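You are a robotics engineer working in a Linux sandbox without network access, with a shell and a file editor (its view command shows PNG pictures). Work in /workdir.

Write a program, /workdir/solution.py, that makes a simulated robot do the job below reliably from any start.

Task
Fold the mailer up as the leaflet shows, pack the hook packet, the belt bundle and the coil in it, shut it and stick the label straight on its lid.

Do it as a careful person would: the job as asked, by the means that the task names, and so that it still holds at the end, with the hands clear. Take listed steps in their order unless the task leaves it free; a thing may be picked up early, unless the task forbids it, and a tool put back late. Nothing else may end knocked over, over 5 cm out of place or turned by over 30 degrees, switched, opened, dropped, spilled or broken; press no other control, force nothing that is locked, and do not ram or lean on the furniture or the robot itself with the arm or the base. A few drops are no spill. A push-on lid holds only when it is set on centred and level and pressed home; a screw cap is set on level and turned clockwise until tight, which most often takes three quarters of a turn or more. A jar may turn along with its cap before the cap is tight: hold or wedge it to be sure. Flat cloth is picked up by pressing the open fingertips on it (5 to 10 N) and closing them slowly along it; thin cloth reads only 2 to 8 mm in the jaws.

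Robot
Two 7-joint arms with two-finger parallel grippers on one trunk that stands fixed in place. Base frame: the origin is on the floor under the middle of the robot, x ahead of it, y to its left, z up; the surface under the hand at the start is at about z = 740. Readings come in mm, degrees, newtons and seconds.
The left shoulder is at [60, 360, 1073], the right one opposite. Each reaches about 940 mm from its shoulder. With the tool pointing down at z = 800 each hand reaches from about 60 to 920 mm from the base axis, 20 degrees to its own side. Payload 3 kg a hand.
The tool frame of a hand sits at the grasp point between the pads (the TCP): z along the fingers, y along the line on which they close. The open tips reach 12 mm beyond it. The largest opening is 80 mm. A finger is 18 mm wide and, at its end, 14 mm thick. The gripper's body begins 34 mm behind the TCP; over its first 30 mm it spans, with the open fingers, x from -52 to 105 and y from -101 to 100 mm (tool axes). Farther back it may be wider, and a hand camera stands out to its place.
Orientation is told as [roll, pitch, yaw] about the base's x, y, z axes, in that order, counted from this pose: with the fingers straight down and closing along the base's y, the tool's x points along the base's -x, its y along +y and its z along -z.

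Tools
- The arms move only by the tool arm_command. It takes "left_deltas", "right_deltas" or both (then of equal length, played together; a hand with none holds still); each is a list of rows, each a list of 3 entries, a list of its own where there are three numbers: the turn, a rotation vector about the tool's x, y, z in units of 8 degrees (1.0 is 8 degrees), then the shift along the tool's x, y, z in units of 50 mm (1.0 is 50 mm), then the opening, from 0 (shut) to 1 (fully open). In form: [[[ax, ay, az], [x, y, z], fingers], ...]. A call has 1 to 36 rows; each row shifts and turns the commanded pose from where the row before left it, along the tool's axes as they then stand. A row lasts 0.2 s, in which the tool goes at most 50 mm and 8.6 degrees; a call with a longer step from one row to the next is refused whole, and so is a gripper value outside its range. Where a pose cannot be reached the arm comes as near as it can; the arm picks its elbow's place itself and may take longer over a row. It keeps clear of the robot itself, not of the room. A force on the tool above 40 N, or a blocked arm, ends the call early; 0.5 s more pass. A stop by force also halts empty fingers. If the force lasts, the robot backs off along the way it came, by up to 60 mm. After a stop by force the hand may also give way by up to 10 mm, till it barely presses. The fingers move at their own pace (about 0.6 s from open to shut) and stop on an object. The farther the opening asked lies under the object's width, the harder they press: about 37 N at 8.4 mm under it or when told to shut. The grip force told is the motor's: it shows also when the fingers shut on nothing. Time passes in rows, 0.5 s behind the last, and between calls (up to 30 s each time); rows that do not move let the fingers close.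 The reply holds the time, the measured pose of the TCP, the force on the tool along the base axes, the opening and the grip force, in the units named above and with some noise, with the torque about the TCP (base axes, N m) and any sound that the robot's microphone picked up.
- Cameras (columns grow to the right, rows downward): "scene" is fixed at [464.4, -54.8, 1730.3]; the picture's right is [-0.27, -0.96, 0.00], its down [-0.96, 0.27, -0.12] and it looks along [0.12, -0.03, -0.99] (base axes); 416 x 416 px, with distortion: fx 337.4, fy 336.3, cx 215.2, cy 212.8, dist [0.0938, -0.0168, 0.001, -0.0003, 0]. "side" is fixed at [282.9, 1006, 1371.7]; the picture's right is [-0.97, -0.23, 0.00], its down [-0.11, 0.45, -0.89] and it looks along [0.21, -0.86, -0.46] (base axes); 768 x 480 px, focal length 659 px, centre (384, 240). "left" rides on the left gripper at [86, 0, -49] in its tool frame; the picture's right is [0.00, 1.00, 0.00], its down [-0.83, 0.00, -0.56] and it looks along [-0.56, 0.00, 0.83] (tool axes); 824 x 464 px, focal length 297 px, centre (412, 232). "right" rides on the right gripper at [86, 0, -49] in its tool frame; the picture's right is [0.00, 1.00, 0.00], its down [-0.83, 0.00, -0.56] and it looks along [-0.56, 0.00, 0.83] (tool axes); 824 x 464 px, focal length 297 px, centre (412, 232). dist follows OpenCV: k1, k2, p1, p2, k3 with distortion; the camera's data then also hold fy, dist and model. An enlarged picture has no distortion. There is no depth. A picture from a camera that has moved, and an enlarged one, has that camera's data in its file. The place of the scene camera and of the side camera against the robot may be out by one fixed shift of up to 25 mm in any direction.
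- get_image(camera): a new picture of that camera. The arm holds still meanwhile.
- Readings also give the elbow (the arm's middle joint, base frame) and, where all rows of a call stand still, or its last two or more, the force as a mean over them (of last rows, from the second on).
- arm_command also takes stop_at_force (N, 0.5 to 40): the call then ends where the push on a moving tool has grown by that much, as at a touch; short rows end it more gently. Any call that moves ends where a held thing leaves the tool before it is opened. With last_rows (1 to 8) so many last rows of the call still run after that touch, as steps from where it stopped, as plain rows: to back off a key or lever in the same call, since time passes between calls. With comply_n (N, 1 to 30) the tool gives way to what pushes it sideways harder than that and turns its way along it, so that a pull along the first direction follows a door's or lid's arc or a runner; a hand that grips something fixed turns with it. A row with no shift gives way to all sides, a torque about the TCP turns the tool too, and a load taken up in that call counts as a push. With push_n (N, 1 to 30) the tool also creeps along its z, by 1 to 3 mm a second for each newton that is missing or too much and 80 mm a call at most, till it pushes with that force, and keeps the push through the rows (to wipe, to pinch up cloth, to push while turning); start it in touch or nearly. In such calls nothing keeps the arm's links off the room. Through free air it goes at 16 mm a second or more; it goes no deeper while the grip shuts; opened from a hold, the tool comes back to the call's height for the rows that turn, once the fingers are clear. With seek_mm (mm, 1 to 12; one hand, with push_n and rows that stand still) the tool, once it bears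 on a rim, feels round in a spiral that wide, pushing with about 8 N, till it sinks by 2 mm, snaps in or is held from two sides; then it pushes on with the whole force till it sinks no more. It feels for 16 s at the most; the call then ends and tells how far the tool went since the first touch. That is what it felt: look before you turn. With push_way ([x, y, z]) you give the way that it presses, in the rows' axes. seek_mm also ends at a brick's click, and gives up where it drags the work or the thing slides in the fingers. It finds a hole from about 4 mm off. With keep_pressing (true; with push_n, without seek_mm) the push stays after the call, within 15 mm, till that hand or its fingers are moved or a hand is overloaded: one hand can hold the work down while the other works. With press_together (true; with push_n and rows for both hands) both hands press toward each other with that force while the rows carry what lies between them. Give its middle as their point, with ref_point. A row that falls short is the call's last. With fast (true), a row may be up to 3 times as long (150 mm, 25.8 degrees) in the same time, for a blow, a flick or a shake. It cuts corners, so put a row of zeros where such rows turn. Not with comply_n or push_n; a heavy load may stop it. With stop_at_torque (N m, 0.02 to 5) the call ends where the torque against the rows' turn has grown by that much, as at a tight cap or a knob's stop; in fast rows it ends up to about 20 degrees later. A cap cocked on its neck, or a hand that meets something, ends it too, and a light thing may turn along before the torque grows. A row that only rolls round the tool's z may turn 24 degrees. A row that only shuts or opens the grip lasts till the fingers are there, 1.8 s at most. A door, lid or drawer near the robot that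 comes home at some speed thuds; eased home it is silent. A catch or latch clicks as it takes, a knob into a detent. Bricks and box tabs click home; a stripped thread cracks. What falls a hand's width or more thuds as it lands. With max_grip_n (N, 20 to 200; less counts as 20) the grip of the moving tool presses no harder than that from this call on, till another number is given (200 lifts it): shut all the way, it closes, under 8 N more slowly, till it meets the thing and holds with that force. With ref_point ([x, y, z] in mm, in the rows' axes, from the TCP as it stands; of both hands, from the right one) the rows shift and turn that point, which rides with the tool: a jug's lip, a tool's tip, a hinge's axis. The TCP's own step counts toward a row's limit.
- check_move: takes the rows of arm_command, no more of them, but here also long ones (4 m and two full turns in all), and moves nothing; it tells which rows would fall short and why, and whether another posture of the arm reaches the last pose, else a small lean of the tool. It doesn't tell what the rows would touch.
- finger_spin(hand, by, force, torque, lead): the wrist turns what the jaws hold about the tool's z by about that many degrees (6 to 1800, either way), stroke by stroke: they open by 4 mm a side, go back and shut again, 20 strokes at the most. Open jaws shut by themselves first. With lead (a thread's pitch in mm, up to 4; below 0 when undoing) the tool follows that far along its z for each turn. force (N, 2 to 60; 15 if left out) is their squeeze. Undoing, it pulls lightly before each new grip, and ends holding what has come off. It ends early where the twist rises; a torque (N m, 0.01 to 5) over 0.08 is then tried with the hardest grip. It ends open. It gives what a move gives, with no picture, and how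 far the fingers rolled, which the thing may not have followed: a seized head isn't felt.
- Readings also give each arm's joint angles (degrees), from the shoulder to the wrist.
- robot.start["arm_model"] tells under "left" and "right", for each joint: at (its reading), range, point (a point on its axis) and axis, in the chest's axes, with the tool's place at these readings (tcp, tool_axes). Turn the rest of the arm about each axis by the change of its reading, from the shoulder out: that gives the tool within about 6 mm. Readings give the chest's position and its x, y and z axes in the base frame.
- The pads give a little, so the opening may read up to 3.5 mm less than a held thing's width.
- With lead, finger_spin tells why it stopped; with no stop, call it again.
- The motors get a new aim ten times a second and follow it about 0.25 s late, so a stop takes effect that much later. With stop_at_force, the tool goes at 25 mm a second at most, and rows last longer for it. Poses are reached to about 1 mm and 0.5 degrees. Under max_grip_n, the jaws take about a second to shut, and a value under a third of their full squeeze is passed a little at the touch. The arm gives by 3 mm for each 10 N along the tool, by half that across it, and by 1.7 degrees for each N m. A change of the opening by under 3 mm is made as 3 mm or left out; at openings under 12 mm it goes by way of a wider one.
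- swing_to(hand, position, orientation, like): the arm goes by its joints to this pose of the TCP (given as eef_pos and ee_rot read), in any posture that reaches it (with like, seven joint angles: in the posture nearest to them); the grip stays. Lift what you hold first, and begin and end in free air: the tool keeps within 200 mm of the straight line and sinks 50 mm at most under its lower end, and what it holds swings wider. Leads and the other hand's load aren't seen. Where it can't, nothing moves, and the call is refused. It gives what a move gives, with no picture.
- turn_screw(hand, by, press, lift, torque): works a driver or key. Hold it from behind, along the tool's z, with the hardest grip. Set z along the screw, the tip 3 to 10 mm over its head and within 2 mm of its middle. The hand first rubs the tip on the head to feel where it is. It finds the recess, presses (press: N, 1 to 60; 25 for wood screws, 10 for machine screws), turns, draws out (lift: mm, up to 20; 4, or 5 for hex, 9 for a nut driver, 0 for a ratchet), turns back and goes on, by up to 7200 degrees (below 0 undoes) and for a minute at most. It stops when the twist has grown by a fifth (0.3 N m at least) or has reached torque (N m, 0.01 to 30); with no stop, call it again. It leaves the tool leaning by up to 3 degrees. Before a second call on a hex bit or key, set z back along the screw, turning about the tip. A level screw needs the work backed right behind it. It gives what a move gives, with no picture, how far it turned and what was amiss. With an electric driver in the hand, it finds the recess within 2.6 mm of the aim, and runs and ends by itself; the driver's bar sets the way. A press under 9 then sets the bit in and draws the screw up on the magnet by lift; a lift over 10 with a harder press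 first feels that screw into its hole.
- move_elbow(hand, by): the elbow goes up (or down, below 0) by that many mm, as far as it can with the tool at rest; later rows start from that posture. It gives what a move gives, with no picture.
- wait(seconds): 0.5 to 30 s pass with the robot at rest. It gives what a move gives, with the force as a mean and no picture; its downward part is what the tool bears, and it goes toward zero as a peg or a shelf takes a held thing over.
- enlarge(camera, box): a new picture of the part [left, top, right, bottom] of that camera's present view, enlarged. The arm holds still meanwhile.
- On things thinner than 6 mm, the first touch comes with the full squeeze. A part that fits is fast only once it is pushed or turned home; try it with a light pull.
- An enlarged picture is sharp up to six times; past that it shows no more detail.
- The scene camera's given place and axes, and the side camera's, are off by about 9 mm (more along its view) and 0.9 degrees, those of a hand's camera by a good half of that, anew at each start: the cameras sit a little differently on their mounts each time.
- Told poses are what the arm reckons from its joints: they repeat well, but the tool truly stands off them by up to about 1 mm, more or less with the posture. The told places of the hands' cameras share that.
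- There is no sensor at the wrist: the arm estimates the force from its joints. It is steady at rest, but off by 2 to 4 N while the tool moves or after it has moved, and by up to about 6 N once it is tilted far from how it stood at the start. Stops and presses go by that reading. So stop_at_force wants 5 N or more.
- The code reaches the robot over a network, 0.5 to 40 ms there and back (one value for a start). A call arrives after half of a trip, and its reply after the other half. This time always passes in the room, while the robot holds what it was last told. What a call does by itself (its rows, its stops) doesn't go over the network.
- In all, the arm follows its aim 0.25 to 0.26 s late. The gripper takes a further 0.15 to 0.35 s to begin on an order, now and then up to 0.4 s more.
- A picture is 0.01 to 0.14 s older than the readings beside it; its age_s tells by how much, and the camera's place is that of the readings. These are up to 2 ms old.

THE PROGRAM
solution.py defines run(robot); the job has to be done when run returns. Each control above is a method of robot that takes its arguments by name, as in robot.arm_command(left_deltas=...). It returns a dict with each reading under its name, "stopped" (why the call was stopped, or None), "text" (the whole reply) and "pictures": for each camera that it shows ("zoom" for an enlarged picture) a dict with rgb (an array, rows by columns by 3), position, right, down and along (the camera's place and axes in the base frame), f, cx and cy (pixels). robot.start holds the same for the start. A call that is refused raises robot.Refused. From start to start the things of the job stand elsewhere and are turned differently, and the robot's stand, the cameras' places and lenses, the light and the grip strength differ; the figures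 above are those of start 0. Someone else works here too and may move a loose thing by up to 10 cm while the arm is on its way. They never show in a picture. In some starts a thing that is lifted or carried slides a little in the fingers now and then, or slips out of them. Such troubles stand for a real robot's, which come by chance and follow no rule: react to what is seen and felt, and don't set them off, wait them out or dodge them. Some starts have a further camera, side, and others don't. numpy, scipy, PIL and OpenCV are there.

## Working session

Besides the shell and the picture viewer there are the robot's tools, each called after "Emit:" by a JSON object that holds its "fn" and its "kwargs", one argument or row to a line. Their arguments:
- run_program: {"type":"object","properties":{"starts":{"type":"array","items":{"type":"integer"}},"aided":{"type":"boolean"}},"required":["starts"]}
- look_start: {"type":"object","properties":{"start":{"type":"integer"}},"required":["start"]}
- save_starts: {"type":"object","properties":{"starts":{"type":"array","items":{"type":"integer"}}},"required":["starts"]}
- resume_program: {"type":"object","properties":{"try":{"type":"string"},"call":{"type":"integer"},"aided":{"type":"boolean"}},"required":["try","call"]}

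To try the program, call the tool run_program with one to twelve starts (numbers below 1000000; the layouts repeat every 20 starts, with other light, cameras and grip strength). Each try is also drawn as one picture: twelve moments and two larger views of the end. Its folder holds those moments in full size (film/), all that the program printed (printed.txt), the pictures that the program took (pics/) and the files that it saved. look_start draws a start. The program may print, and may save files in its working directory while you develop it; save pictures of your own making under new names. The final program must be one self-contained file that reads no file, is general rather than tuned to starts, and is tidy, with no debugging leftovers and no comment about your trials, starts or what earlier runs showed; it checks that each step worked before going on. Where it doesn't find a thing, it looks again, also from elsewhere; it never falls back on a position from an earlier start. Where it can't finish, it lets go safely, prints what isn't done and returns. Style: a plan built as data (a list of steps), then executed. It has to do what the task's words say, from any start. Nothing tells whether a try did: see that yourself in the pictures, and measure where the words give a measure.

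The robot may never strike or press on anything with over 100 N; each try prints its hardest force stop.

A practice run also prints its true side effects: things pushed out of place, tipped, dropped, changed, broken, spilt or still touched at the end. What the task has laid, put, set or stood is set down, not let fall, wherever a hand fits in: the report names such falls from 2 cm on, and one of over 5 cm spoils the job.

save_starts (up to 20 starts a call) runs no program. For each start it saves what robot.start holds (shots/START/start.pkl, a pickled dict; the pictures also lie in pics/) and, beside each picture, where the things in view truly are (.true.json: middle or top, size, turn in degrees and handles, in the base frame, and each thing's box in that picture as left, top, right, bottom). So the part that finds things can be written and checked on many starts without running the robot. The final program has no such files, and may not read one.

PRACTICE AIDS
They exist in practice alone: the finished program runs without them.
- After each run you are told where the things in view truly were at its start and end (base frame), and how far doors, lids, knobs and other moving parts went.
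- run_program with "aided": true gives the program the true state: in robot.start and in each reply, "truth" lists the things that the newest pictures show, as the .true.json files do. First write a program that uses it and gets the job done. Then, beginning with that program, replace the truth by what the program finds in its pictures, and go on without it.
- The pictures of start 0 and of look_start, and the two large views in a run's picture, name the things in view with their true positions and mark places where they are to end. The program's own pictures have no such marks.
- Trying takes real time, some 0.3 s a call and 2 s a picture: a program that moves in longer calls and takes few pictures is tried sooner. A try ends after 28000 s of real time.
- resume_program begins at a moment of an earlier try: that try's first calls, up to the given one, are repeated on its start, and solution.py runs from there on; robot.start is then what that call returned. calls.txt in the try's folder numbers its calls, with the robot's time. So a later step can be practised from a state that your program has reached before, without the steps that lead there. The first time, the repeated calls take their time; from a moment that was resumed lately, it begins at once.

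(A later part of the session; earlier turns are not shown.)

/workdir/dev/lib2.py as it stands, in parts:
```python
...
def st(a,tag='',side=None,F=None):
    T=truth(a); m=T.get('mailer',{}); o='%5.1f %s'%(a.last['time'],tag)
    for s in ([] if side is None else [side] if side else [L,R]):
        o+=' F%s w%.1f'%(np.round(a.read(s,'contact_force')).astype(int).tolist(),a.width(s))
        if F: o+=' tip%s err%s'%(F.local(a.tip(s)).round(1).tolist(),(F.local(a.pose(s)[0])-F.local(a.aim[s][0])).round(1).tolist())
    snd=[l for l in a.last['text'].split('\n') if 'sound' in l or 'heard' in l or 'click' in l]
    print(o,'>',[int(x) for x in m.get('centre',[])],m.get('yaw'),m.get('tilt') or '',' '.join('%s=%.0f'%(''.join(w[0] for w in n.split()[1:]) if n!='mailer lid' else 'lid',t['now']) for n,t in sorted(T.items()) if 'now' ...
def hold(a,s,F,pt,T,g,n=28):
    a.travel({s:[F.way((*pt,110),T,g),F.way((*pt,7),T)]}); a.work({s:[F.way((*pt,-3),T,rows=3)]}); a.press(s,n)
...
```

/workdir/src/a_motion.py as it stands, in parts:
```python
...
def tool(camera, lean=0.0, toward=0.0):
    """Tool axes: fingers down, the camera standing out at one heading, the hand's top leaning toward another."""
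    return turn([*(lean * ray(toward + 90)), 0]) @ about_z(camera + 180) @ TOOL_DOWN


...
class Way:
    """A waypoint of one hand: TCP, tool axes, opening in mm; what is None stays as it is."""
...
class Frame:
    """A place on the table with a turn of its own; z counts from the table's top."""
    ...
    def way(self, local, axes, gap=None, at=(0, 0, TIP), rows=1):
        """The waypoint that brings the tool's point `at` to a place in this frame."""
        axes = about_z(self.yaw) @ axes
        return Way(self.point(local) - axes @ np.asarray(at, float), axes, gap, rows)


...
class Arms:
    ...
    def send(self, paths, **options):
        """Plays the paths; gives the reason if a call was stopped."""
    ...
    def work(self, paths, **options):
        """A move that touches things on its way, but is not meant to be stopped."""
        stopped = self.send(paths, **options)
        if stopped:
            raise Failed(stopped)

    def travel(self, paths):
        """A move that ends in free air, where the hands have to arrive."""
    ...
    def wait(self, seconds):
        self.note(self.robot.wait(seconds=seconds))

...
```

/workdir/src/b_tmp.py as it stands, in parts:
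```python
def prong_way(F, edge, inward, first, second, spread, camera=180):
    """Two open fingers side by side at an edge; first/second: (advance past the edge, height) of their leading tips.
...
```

```bash
cd /workdir; ls; ls runs | tail -5; cat src/a_motion.py
```

```text
dev
pics
runs
shots
solution.py
src
start0
026_start0
027_start0
028_start0
029_start0
030_start0
"""Folds a die-cut mailer, packs three things in it, shuts it and labels it."""
from dataclasses import dataclass, field, replace

import cv2
import numpy as np
from scipy.optimize import least_squares
from scipy.spatial.transform import Rotation

HANDS = {-1: "left", 1: "right"}
UP = np.array([0.0, 0.0, 1.0])
TIP = 12.0           # the fingertips reach this far beyond the TCP
OPEN = 80.0          # largest opening
TOOL_DOWN = np.diag([-1.0, 1.0, -1.0])
CAMERA_MIDDLE = {-1: 125.0, 1: 235.0}   # middle of the wrist's range, as the heading of the hand camera


class Failed(Exception):
    """A step did not come off."""


# ---------------------------------------------------------------- geometry

def turn(vector):
    """The rotation matrix of a rotation vector in degrees."""
    return Rotation.from_rotvec(np.asarray(vector, float), degrees=True).as_matrix()


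def turn_of(matrix):
    return Rotation.from_matrix(matrix).as_rotvec(degrees=True)


def about_x(angle):
    return turn([angle, 0, 0])


def about_y(angle):
    return turn([0, angle, 0])


def about_z(angle):
    return turn([0, 0, angle])


def ray(angle):
    return np.array([np.cos(np.radians(angle)), np.sin(np.radians(angle))])


def heading(vector):
    return np.degrees(np.arctan2(vector[1], vector[0]))


def wrap(angle, period=360.0):
    return (angle + period / 2) % period - period / 2


def norm(vector):
    return np.linalg.norm(vector, axis=-1)


def tool(camera, lean=0.0, toward=0.0):
    """Tool axes: fingers down, the camera standing out at one heading, the hand's top leaning toward another."""
    return turn([*(lean * ray(toward + 90)), 0]) @ about_z(camera + 180) @ TOOL_DOWN


def split_tool(axes, side):
    """Tool axes as [lean about x, lean about y, camera heading], the heading within that wrist's range."""
    normal = np.cross(UP, -axes[:, 2])
    lean = normal / max(norm(normal), 1e-9) * np.degrees(np.arctan2(norm(normal), -axes[2, 2]))
    camera = heading((turn(lean).T @ axes)[:, 0])
    return np.array([*lean[:2], CAMERA_MIDDLE[side] + wrap(camera - CAMERA_MIDDLE[side])])


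def join_tool(parts):
    return turn([*parts[:2], 0]) @ tool(parts[2])


@dataclass
class Way:
    """A waypoint of one hand: TCP, tool axes, opening in mm; what is None stays as it is."""
    point: np.ndarray = None
    axes: np.ndarray = None
    gap: float = None
    rows: int = 1


@dataclass
class Frame:
    """A place on the table with a turn of its own; z counts from the table's top."""
    x: float
    y: float
    z: float
    yaw: float

    def point(self, local):
        return np.asarray(local, float) @ about_z(self.yaw).T + [self.x, self.y, self.z]

    def local(self, point):
        return (np.asarray(point, float) - [self.x, self.y, self.z]) @ about_z(self.yaw)

    def way(self, local, axes, gap=None, at=(0, 0, TIP), rows=1):
        """The waypoint that brings the tool's point `at` to a place in this frame."""
        axes = about_z(self.yaw) @ axes
        return Way(self.point(local) - axes @ np.asarray(at, float), axes, gap, rows)


# ---------------------------------------------------------------- arms

def eased(length, top, gentle):
    """Shares of a stretch for its rows: short steps at both ends, none over `top`."""
    count = 1
    while True:
        rank = np.minimum(np.arange(count) + 1.4, np.arange(count)[::-1] + 1.0)
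        steps = np.minimum(top, gentle * rank ** 1.2)
        if steps.sum() >= length:
            return np.cumsum(steps) / steps.sum()
        count += 1


class Arms:
    """Moves the hands through waypoints given in the base frame. A side is -1 (left) or 1 (right)."""

    def __init__(self, robot):
        self.robot = robot
        self.last = dict(robot.start)
        self.aim = {side: self.pose(side) for side in HANDS}
        self.gap = {side: min(OPEN, self.width(side)) for side in HANDS}

    def note(self, reply):
        self.last.update(reply)
        return reply

    def read(self, side, name):
        return np.array(self.last[f"{HANDS[side]}_{name}"], float)

    def pose(self, side):
        axes = Rotation.from_euler("xyz", self.read(side, "ee_rot"), degrees=True).as_matrix()
        return self.read(side, "eef_pos"), axes @ TOOL_DOWN

    def tip(self, side):
        point, axes = self.pose(side)
        return point + TIP * axes[:, 2]

    def width(self, side):
        return float(self.read(side, "width"))

    def miss(self, side):
        """How far the hand stands from its aim, in mm; a degree counts as a millimetre."""
        (point, axes), (aim, aim_axes) = self.pose(side), self.aim[side]
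        return max(norm(point - aim), norm(turn_of(axes.T @ aim_axes)))

    def poses(self, paths):
        """The (TCP, axes, opening) of each row for each hand; the hands reach their n-th waypoints together."""
        now = {side: (*self.aim[side], self.gap[side]) for side in paths}
        rows = {side: [] for side in paths}
        for index in range(max(map(len, paths.values()))):
            legs, length, least = {}, 0.0, 1
            for side, path in paths.items():
                way = path[index] if index < len(path) else Way()
                point, axes, gap = now[side]
                now[side] = tuple(old if new is None else new
                                  for old, new in zip(now[side], (way.point, way.axes, way.gap)))
                parts = split_tool(axes, side)
                change = split_tool(now[side][1], side) - parts
                legs[side] = (point, now[side][0] - point, parts, change)
                length = max(length, norm(legs[side][1]), 5.6 * np.hypot(norm(change[:2]), change[2]))
                least = max(least, way.rows)
            shares = eased(length, 40.0, 12.0)
            if len(shares) < least:
                shares = np.arange(1, least + 1) / least
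            for side, (point, shift, parts, change) in legs.items():
                rows[side] += [(point + k * shift, join_tool(parts + k * change), now[side][2]) for k in shares]
        return rows

    def send(self, paths, **options):
        """Plays the paths; gives the reason if a call was stopped."""
        rows = self.poses(paths)
        for first in range(0, len(next(iter(rows.values()))), 36):
            deltas = {}
            for side in rows:
                deltas[f"{HANDS[side]}_deltas"] = listed = []
                for point, axes, gap in rows[side][first:first + 36]:
                    before, before_axes = self.aim[side]
                    listed.append([(turn_of(before_axes.T @ axes) / 8).tolist(),
                                   (before_axes.T @ (point - before) / 50).tolist(),
                                   float(np.clip(gap / OPEN, 0, 1))])
                    self.aim[side], self.gap[side] = (point, axes), gap
            stopped = self.note(self.robot.arm_command(**deltas, **options))["stopped"]
            if stopped or "push_n" in options:
                for side in rows:
                    self.aim[side] = self.pose(side)
            if stopped:
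                return stopped
        return None

    def work(self, paths, **options):
        """A move that touches things on its way, but is not meant to be stopped."""
        stopped = self.send(paths, **options)
        if stopped:
            raise Failed(stopped)

    def travel(self, paths):
        """A move that ends in free air, where the hands have to arrive."""
        self.work(paths)
        goals = {side: Way(*self.aim[side]) for side in paths}
        for attempt in range(3):
            late = [side for side in paths if self.miss(side) > 1.5]
            if not late:
                return
            if attempt:
                self.aim.update({side: self.pose(side) for side in late})
            self.work({side: [goals[side], Way()] for side in late})
        if any(self.miss(side) > 4 for side in paths):
            raise Failed("a hand did not get where it was sent")

    def press(self, side, force, keep=True):
        """Presses along the fingers, starting from just above the surface."""
        self.work({side: [Way(rows=6)]}, push_n=force, keep_pressing=keep)

    def wait(self, seconds):
        self.note(self.robot.wait(seconds=seconds))

    def picture(self, camera, box=None):
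        if box is None:
            return self.note(self.robot.get_image(camera=camera))["pictures"][camera]
        return self.note(self.robot.enlarge(camera=camera, box=[int(v) for v in box]))["pictures"]["zoom"]
```

```bash
cd /workdir; cat src/b_tmp.py; cat dev/lib2.py; cat dev/e1.py; cat dev/mk.sh; cat dev/tile.py
```

```text
def prong_way(F, edge, inward, first, second, spread, camera=180):
    """Two open fingers side by side at an edge; first/second: (advance past the edge, height) of their leading tips.
    spread: signed distance along the edge (left of inward) from the first finger to the second."""
    (x1, z1), (x2, z2) = first, second
    yaw = -np.degrees(np.arctan((x2 - x1) / spread))
    roll = np.degrees(np.arctan((z2 - z1) / spread))
    axes = about_z(inward) @ about_z(yaw) @ about_x(roll) @ tool(camera)
    place = [*(np.asarray(edge) + ray(inward) * (x1 + x2) / 2), (z1 + z2) / 2]
    return F.way(place, axes, abs(spread) - 14, at=(-9 if camera else 9, 0, TIP))
import json
from PIL import Image
START=0
L,R=-1,1
def project(c,P):
    P=np.asarray(P,float)-c['position']; z=P@c['along']; x=P@c['right']/z; y=P@c['down']/z
    if 'dist' in c:
        k1,k2,p1,p2,k3=c['dist']; r=x*x+y*y; k=1+k1*r+k2*r*r+k3*r**3
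        x,y=x*k+2*p1*x*y+p2*(r+2*x*x), y*k+p1*(r+2*y*y)+2*p2*x*y
    return np.stack([c['cx']+c['f']*x,c['cy']+c.get('fy',c['f'])*y],-1)
def zoom(a,cam,name,P,r):
    c={k:(np.array(v) if isinstance(v,list) else v) for k,v in json.load(open('/workdir/shots/%d/pics/000_%s.json'%(START,cam))).items()}
    q=project(c,P); d=r*c['f']/np.dot(P-c['position'],c['along']); W,H=(416,416) if cam=='scene' else (768,480)
    k=W/H
    Image.fromarray(a.picture(cam,[max(0,q[0]-d*k),max(0,q[1]-d),min(W,q[0]+d*k),min(H,q[1]+d)])['rgb']).save(name+'.png')
def snap(a,cam,name): Image.fromarray(a.picture(cam)['rgb']).save(name+'.png')
def truth(a): return {t['name']:t for t in a.last.get('truth',[]) or []}
def trueF(a):
    T=truth(a); m=T['mailer']; yaw=m['yaw']
    ys=[heading(t['axis']) for n,t in T.items() if 'axis' in t and n.split()[-2:] in (['outer','wall'],['front','wall'],['back','wall'])]
    if ys: yaw=yaw+np.mean([np.clip(wrap(y-yaw,90),-.5,.5) for y in ys])
    return Frame(m['centre'][0],m['centre'][1],740.0,yaw)
def st(a,tag='',side=None,F=None):
    T=truth(a); m=T.get('mailer',{}); o='%5.1f %s'%(a.last['time'],tag)
    for s in ([] if side is None else [side] if side else [L,R]):
        o+=' F%s w%.1f'%(np.round(a.read(s,'contact_force')).astype(int).tolist(),a.width(s))
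        if F: o+=' tip%s err%s'%(F.local(a.tip(s)).round(1).tolist(),(F.local(a.pose(s)[0])-F.local(a.aim[s][0])).round(1).tolist())
    snd=[l for l in a.last['text'].split('\n') if 'sound' in l or 'heard' in l or 'click' in l]
    print(o,'>',[int(x) for x in m.get('centre',[])],m.get('yaw'),m.get('tilt') or '',' '.join('%s=%.0f'%(''.join(w[0] for w in n.split()[1:]) if n!='mailer lid' else 'lid',t['now']) for n,t in sorted(T.items()) if 'now' in t and abs(t['now'])>1.5),*snd)
def hold(a,s,F,pt,T,g,n=28):
    a.travel({s:[F.way((*pt,110),T,g),F.way((*pt,7),T)]}); a.work({s:[F.way((*pt,-3),T,rows=3)]}); a.press(s,n)
def run(robot):
    try: exp(Arms(robot))
    except Failed as f: print('FAILED',f)
def exp(a):
    F=Frame(458,-29,740.4,-101.7)
    P=lambda f,s: prong_way(F,(-62,-121.7),90,f,s,54)
    a.travel({L:[P((-15,110),(-15,110))],R:[F.way((72,10,110),tool(90),80)]})
    hold(a,R,F,(72,10),tool(90),80); st(a,'hold',R,F)
    a.travel({L:[P((-5,4),(-10,4)),P((-4,0),(-9,0))]}); st(a,'down',L,F)
    a.work({L:[P((0,0),(-5,0)),P((4.5,0),(-1.5,0))]}); st(a,'touch',L,F)
    a.work({L:[P((5,5),(-1,.5)),P((5.5,10),(-1,1.5)),P((5.5,10),(2,1.5)),P((4,10),(6,1.5))]}); st(a,'reseat',L,F)
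    for t in (16,25,35,50,65):
        x,z=68*(1-np.cos(np.radians(t))),68*np.sin(np.radians(t))
        d=np.interp(t,[16,35,50],[4,3,0])
        a.work({L:[P((x+d-3,z-9),(x+d,z-12))]}); st(a,t,L,F)
    a.wait(3)
    a.travel({L:[P((10,20),(10,20)),P((-30,20),(-30,20)),P((-30,130),(-30,130))],R:[Way(),Way(),F.way((72,10,130),tool(90))]}); st(a,'rest')
    F=trueF(a); F.z=740.4
    P=lambda f,s: prong_way(F,(40,291),-90,f,s,54,0)
    a.travel({R:[P((-15,110),(-15,110))],L:[F.way((-50,5,110),tool(-90),80)]})
    hold(a,L,F,(-50,5),tool(-90),80); st(a,'hold',L,F)
    a.travel({R:[P((-5,4),(-10,4)),P((-4,0),(-9,0))]}); st(a,'down',R,F)
    a.work({R:[P((0,0),(-5,0)),P((4,0),(-2,0))]}); st(a,'touch',R,F)
    a.work({R:[P((4.5,5),(-1,.5)),P((5.5,12),(-1,1.5)),P((5.5,12),(2,1.5)),P((4,12),(6,1.5))]}); st(a,'reseat',R,F)
    for t in (6,10,15,22,30,40,50,60):
        p=69*ray(t)+105*ray(1.8*t)+63*ray(2.13*t); x=237-p[0]+np.interp(t,[6,22,40],[6,6,0]); z=p[1]-np.interp(t,[6,40],[12,20])
        a.work({R:[P((x,z),(x,z))]}); st(a,t,R,F)
    zoom(a,'side','a',F.point((0,60,100)),200)
#!/bin/bash
# usage: mk.sh lib...  (experiment on stdin)
cd /workdir; cat "$@" - > solution.py; python3 -c "import ast;ast.parse(open('solution.py').read())"
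import sys,glob,numpy as np
from PIL import Image
# tile.py cols width names... (names inside the newest run, or paths)
import os
run=os.environ.get('RUN') or sorted(glob.glob('/workdir/runs/*'),key=os.path.getmtime)[-1]
cols=int(sys.argv[1]); w=int(sys.argv[2]); fs=[]
for n in sys.argv[3:]:
    fs+= sorted(glob.glob(n)) if n.startswith('/') else sorted(glob.glob(f'{run}/{n}.png'))
from PIL import ImageDraw
ims=[]
for f in fs:
    i=Image.open(f).convert('RGB'); i=i.resize((w,int(i.height*w/i.width)),Image.LANCZOS); ImageDraw.Draw(i).text((3,3),os.path.basename(f)[:-4],fill=(255,0,0)); ims.append(i)
rows=[ims[i:i+cols] for i in range(0,len(ims),cols)]
H=[max(i.height for i in r) for r in rows]
o=Image.new('RGB',(cols*w,sum(H)))
for k,r in enumerate(rows):
    for j,i in enumerate(r): o.paste(i,(j*w,sum(H[:k])))
o.save('/workdir/dev/t.png'); print(run,len(fs),o.size)
```

View /workdir/start0/pics/000_scene.png

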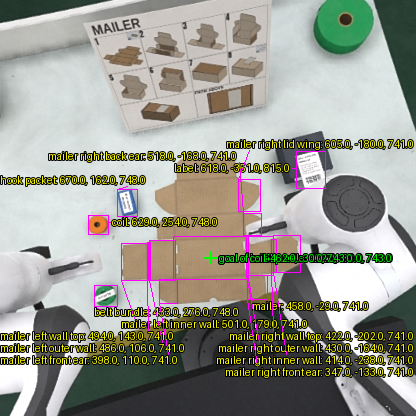

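View /workdir/start0/pics/000_side.png

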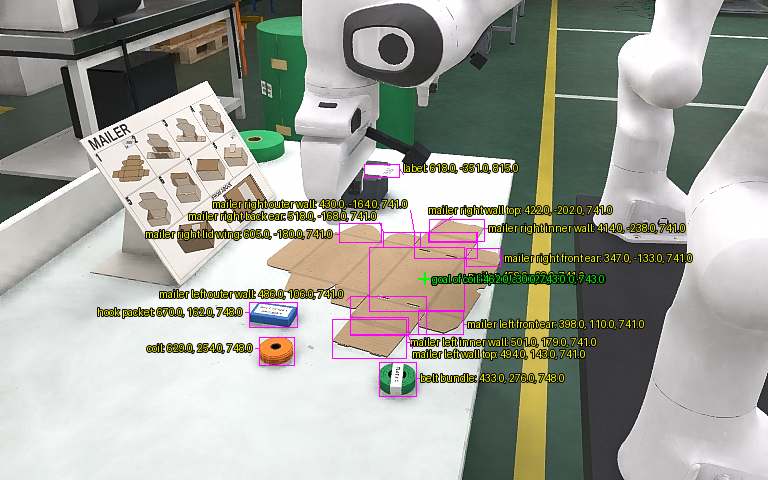

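```bash
cd /workdir; ls runs; ls runs/002_start0 runs/003_start0 pics dev | head -80
```

```text
002_start0
003_start0
004_start0
005_start0
006_start0
007_start0
008_start0
009_start0
010_start0
011_start0
012_start0
013_start0
014_start0
015_start0
016_start0
017_start0
018_start0
019_start0
020_start0
021_start0
022_start0
023_start0
024_start0
025_start0
026_start0
027_start0
028_start0
029_start0
030_start0
dev:
all0.png
all1.png
e1.py
geo.py
leaf.png
lib0.py
lib1.py
lib2.py
m.py
mk.sh
rect.py
t.png
tile.py
top.py

pics:

runs/002_start0:
blank.png
calls.txt
feeder.png
feeder2.png
film
film.png
leaf.png
leaf1.png
leaf2.png
leaf3.png
leaf4.png
pics
printed.txt
solution.py

runs/003_start0:
a.png
calls.txt
f1.png
film
film.png
pics
printed.txt
q1.png
q2.png
q3.png
q4.png
solution.py
```

View /workdir/dev/leaf.png

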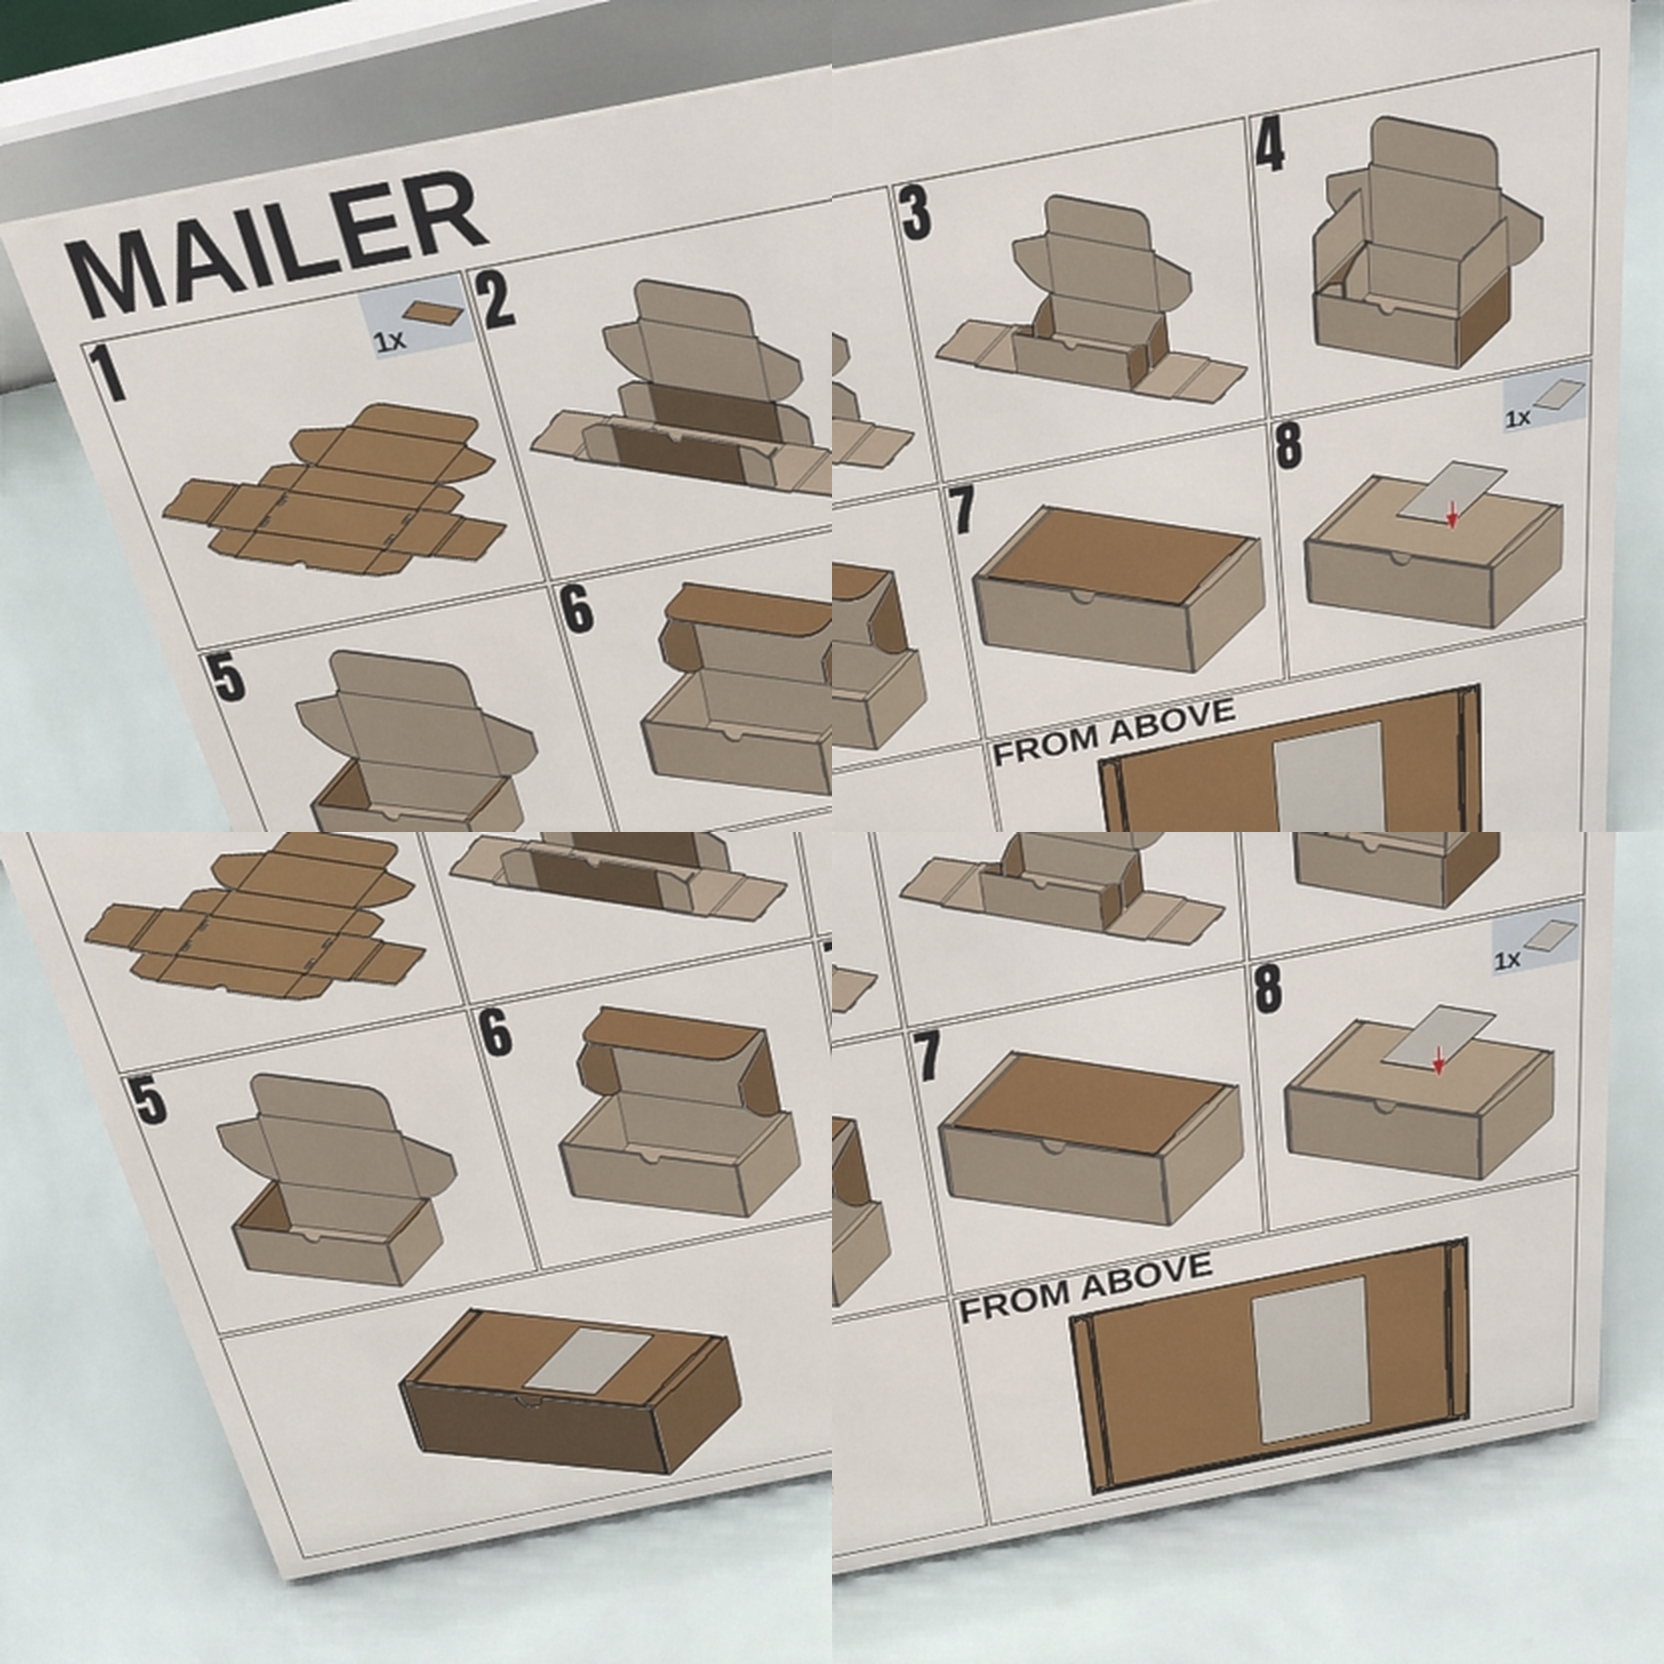

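View /workdir/dev/all0.png

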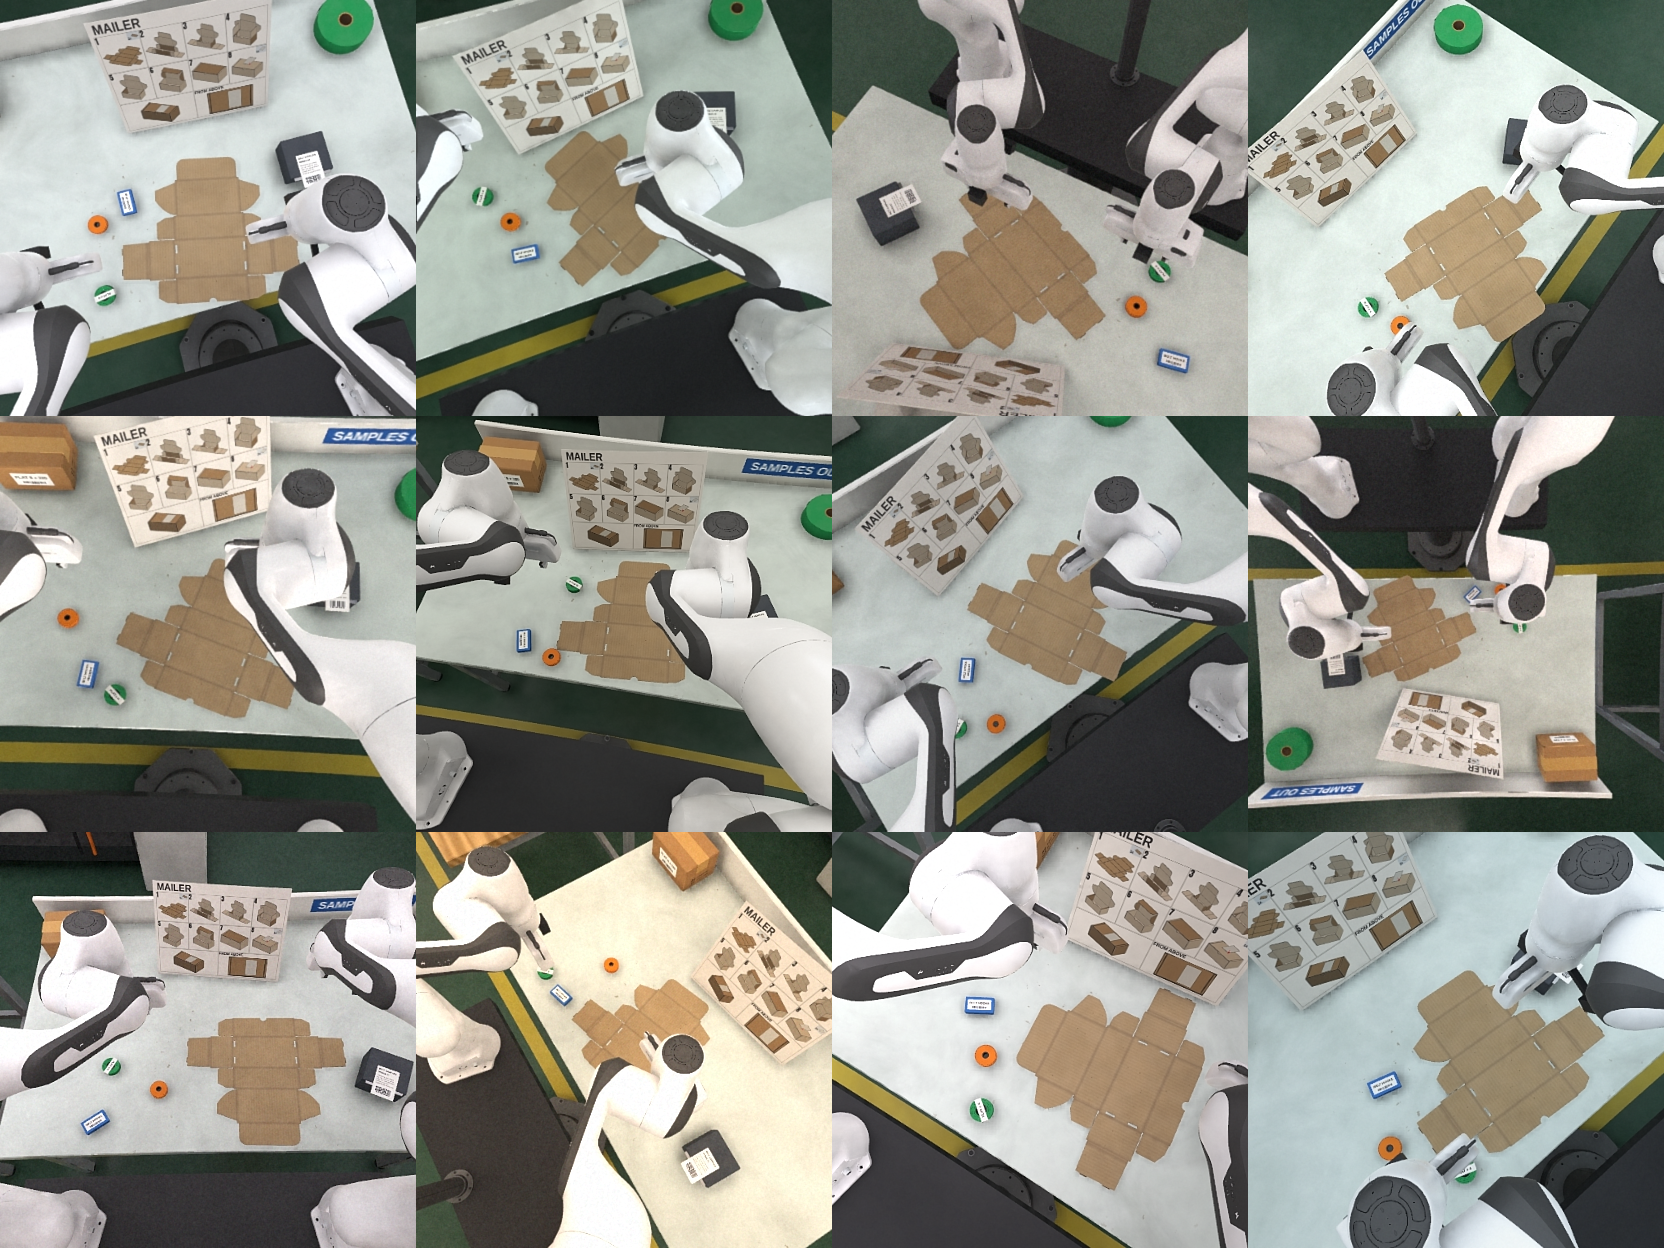

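```bash
cd /workdir; dev/mk.sh src/a_motion.py src/b_tmp.py dev/lib2.py <<'E'
def exp(a):
    F=Frame(458,-29,740.4,-101.7)
    P=lambda f,s: prong_way(F,(-66,-121.7),90,f,s,44)
    a.travel({L:[P((-15,110),(-15,110))],R:[F.way((90,0,110),tool(0),80)]})
    hold(a,R,F,(90,0),tool(0),80); st(a,'hold',R,F)
    a.travel({L:[P((-5,4),(-10,4)),P((-4,0),(-9,0))]}); st(a,'down',L,F)
    print(a.send({L:[P((0,0),(-5,0)),P((4.5,0),(-1.5,0))]})); st(a,'touch',0,F)
    for q in [P((5,5),(-1,.5)),P((5.5,10),(-1,1.5)),P((5.5,10),(2,1.5)),P((4,10),(6,1.5))]:
        a.work({L:[q]}); st(a,'reseat',L,F)
    for t in (16,25,35,50,65):
        x,z=68*(1-np.cos(np.radians(t))),68*np.sin(np.radians(t))
        d=np.interp(t,[16,35,50],[4,3,0])
        a.work({L:[P((x+d-3,z-9),(x+d,z-12))]}); st(a,t,L,F)
    a.wait(3)
    a.travel({L:[P((10,20),(10,20)),P((-30,20),(-30,20)),P((-30,130),(-30,130))],R:[Way(),Way(),F.way((90,0,130),tool(0))]}); st(a,'rest')
E
```

```text
(no output)
```

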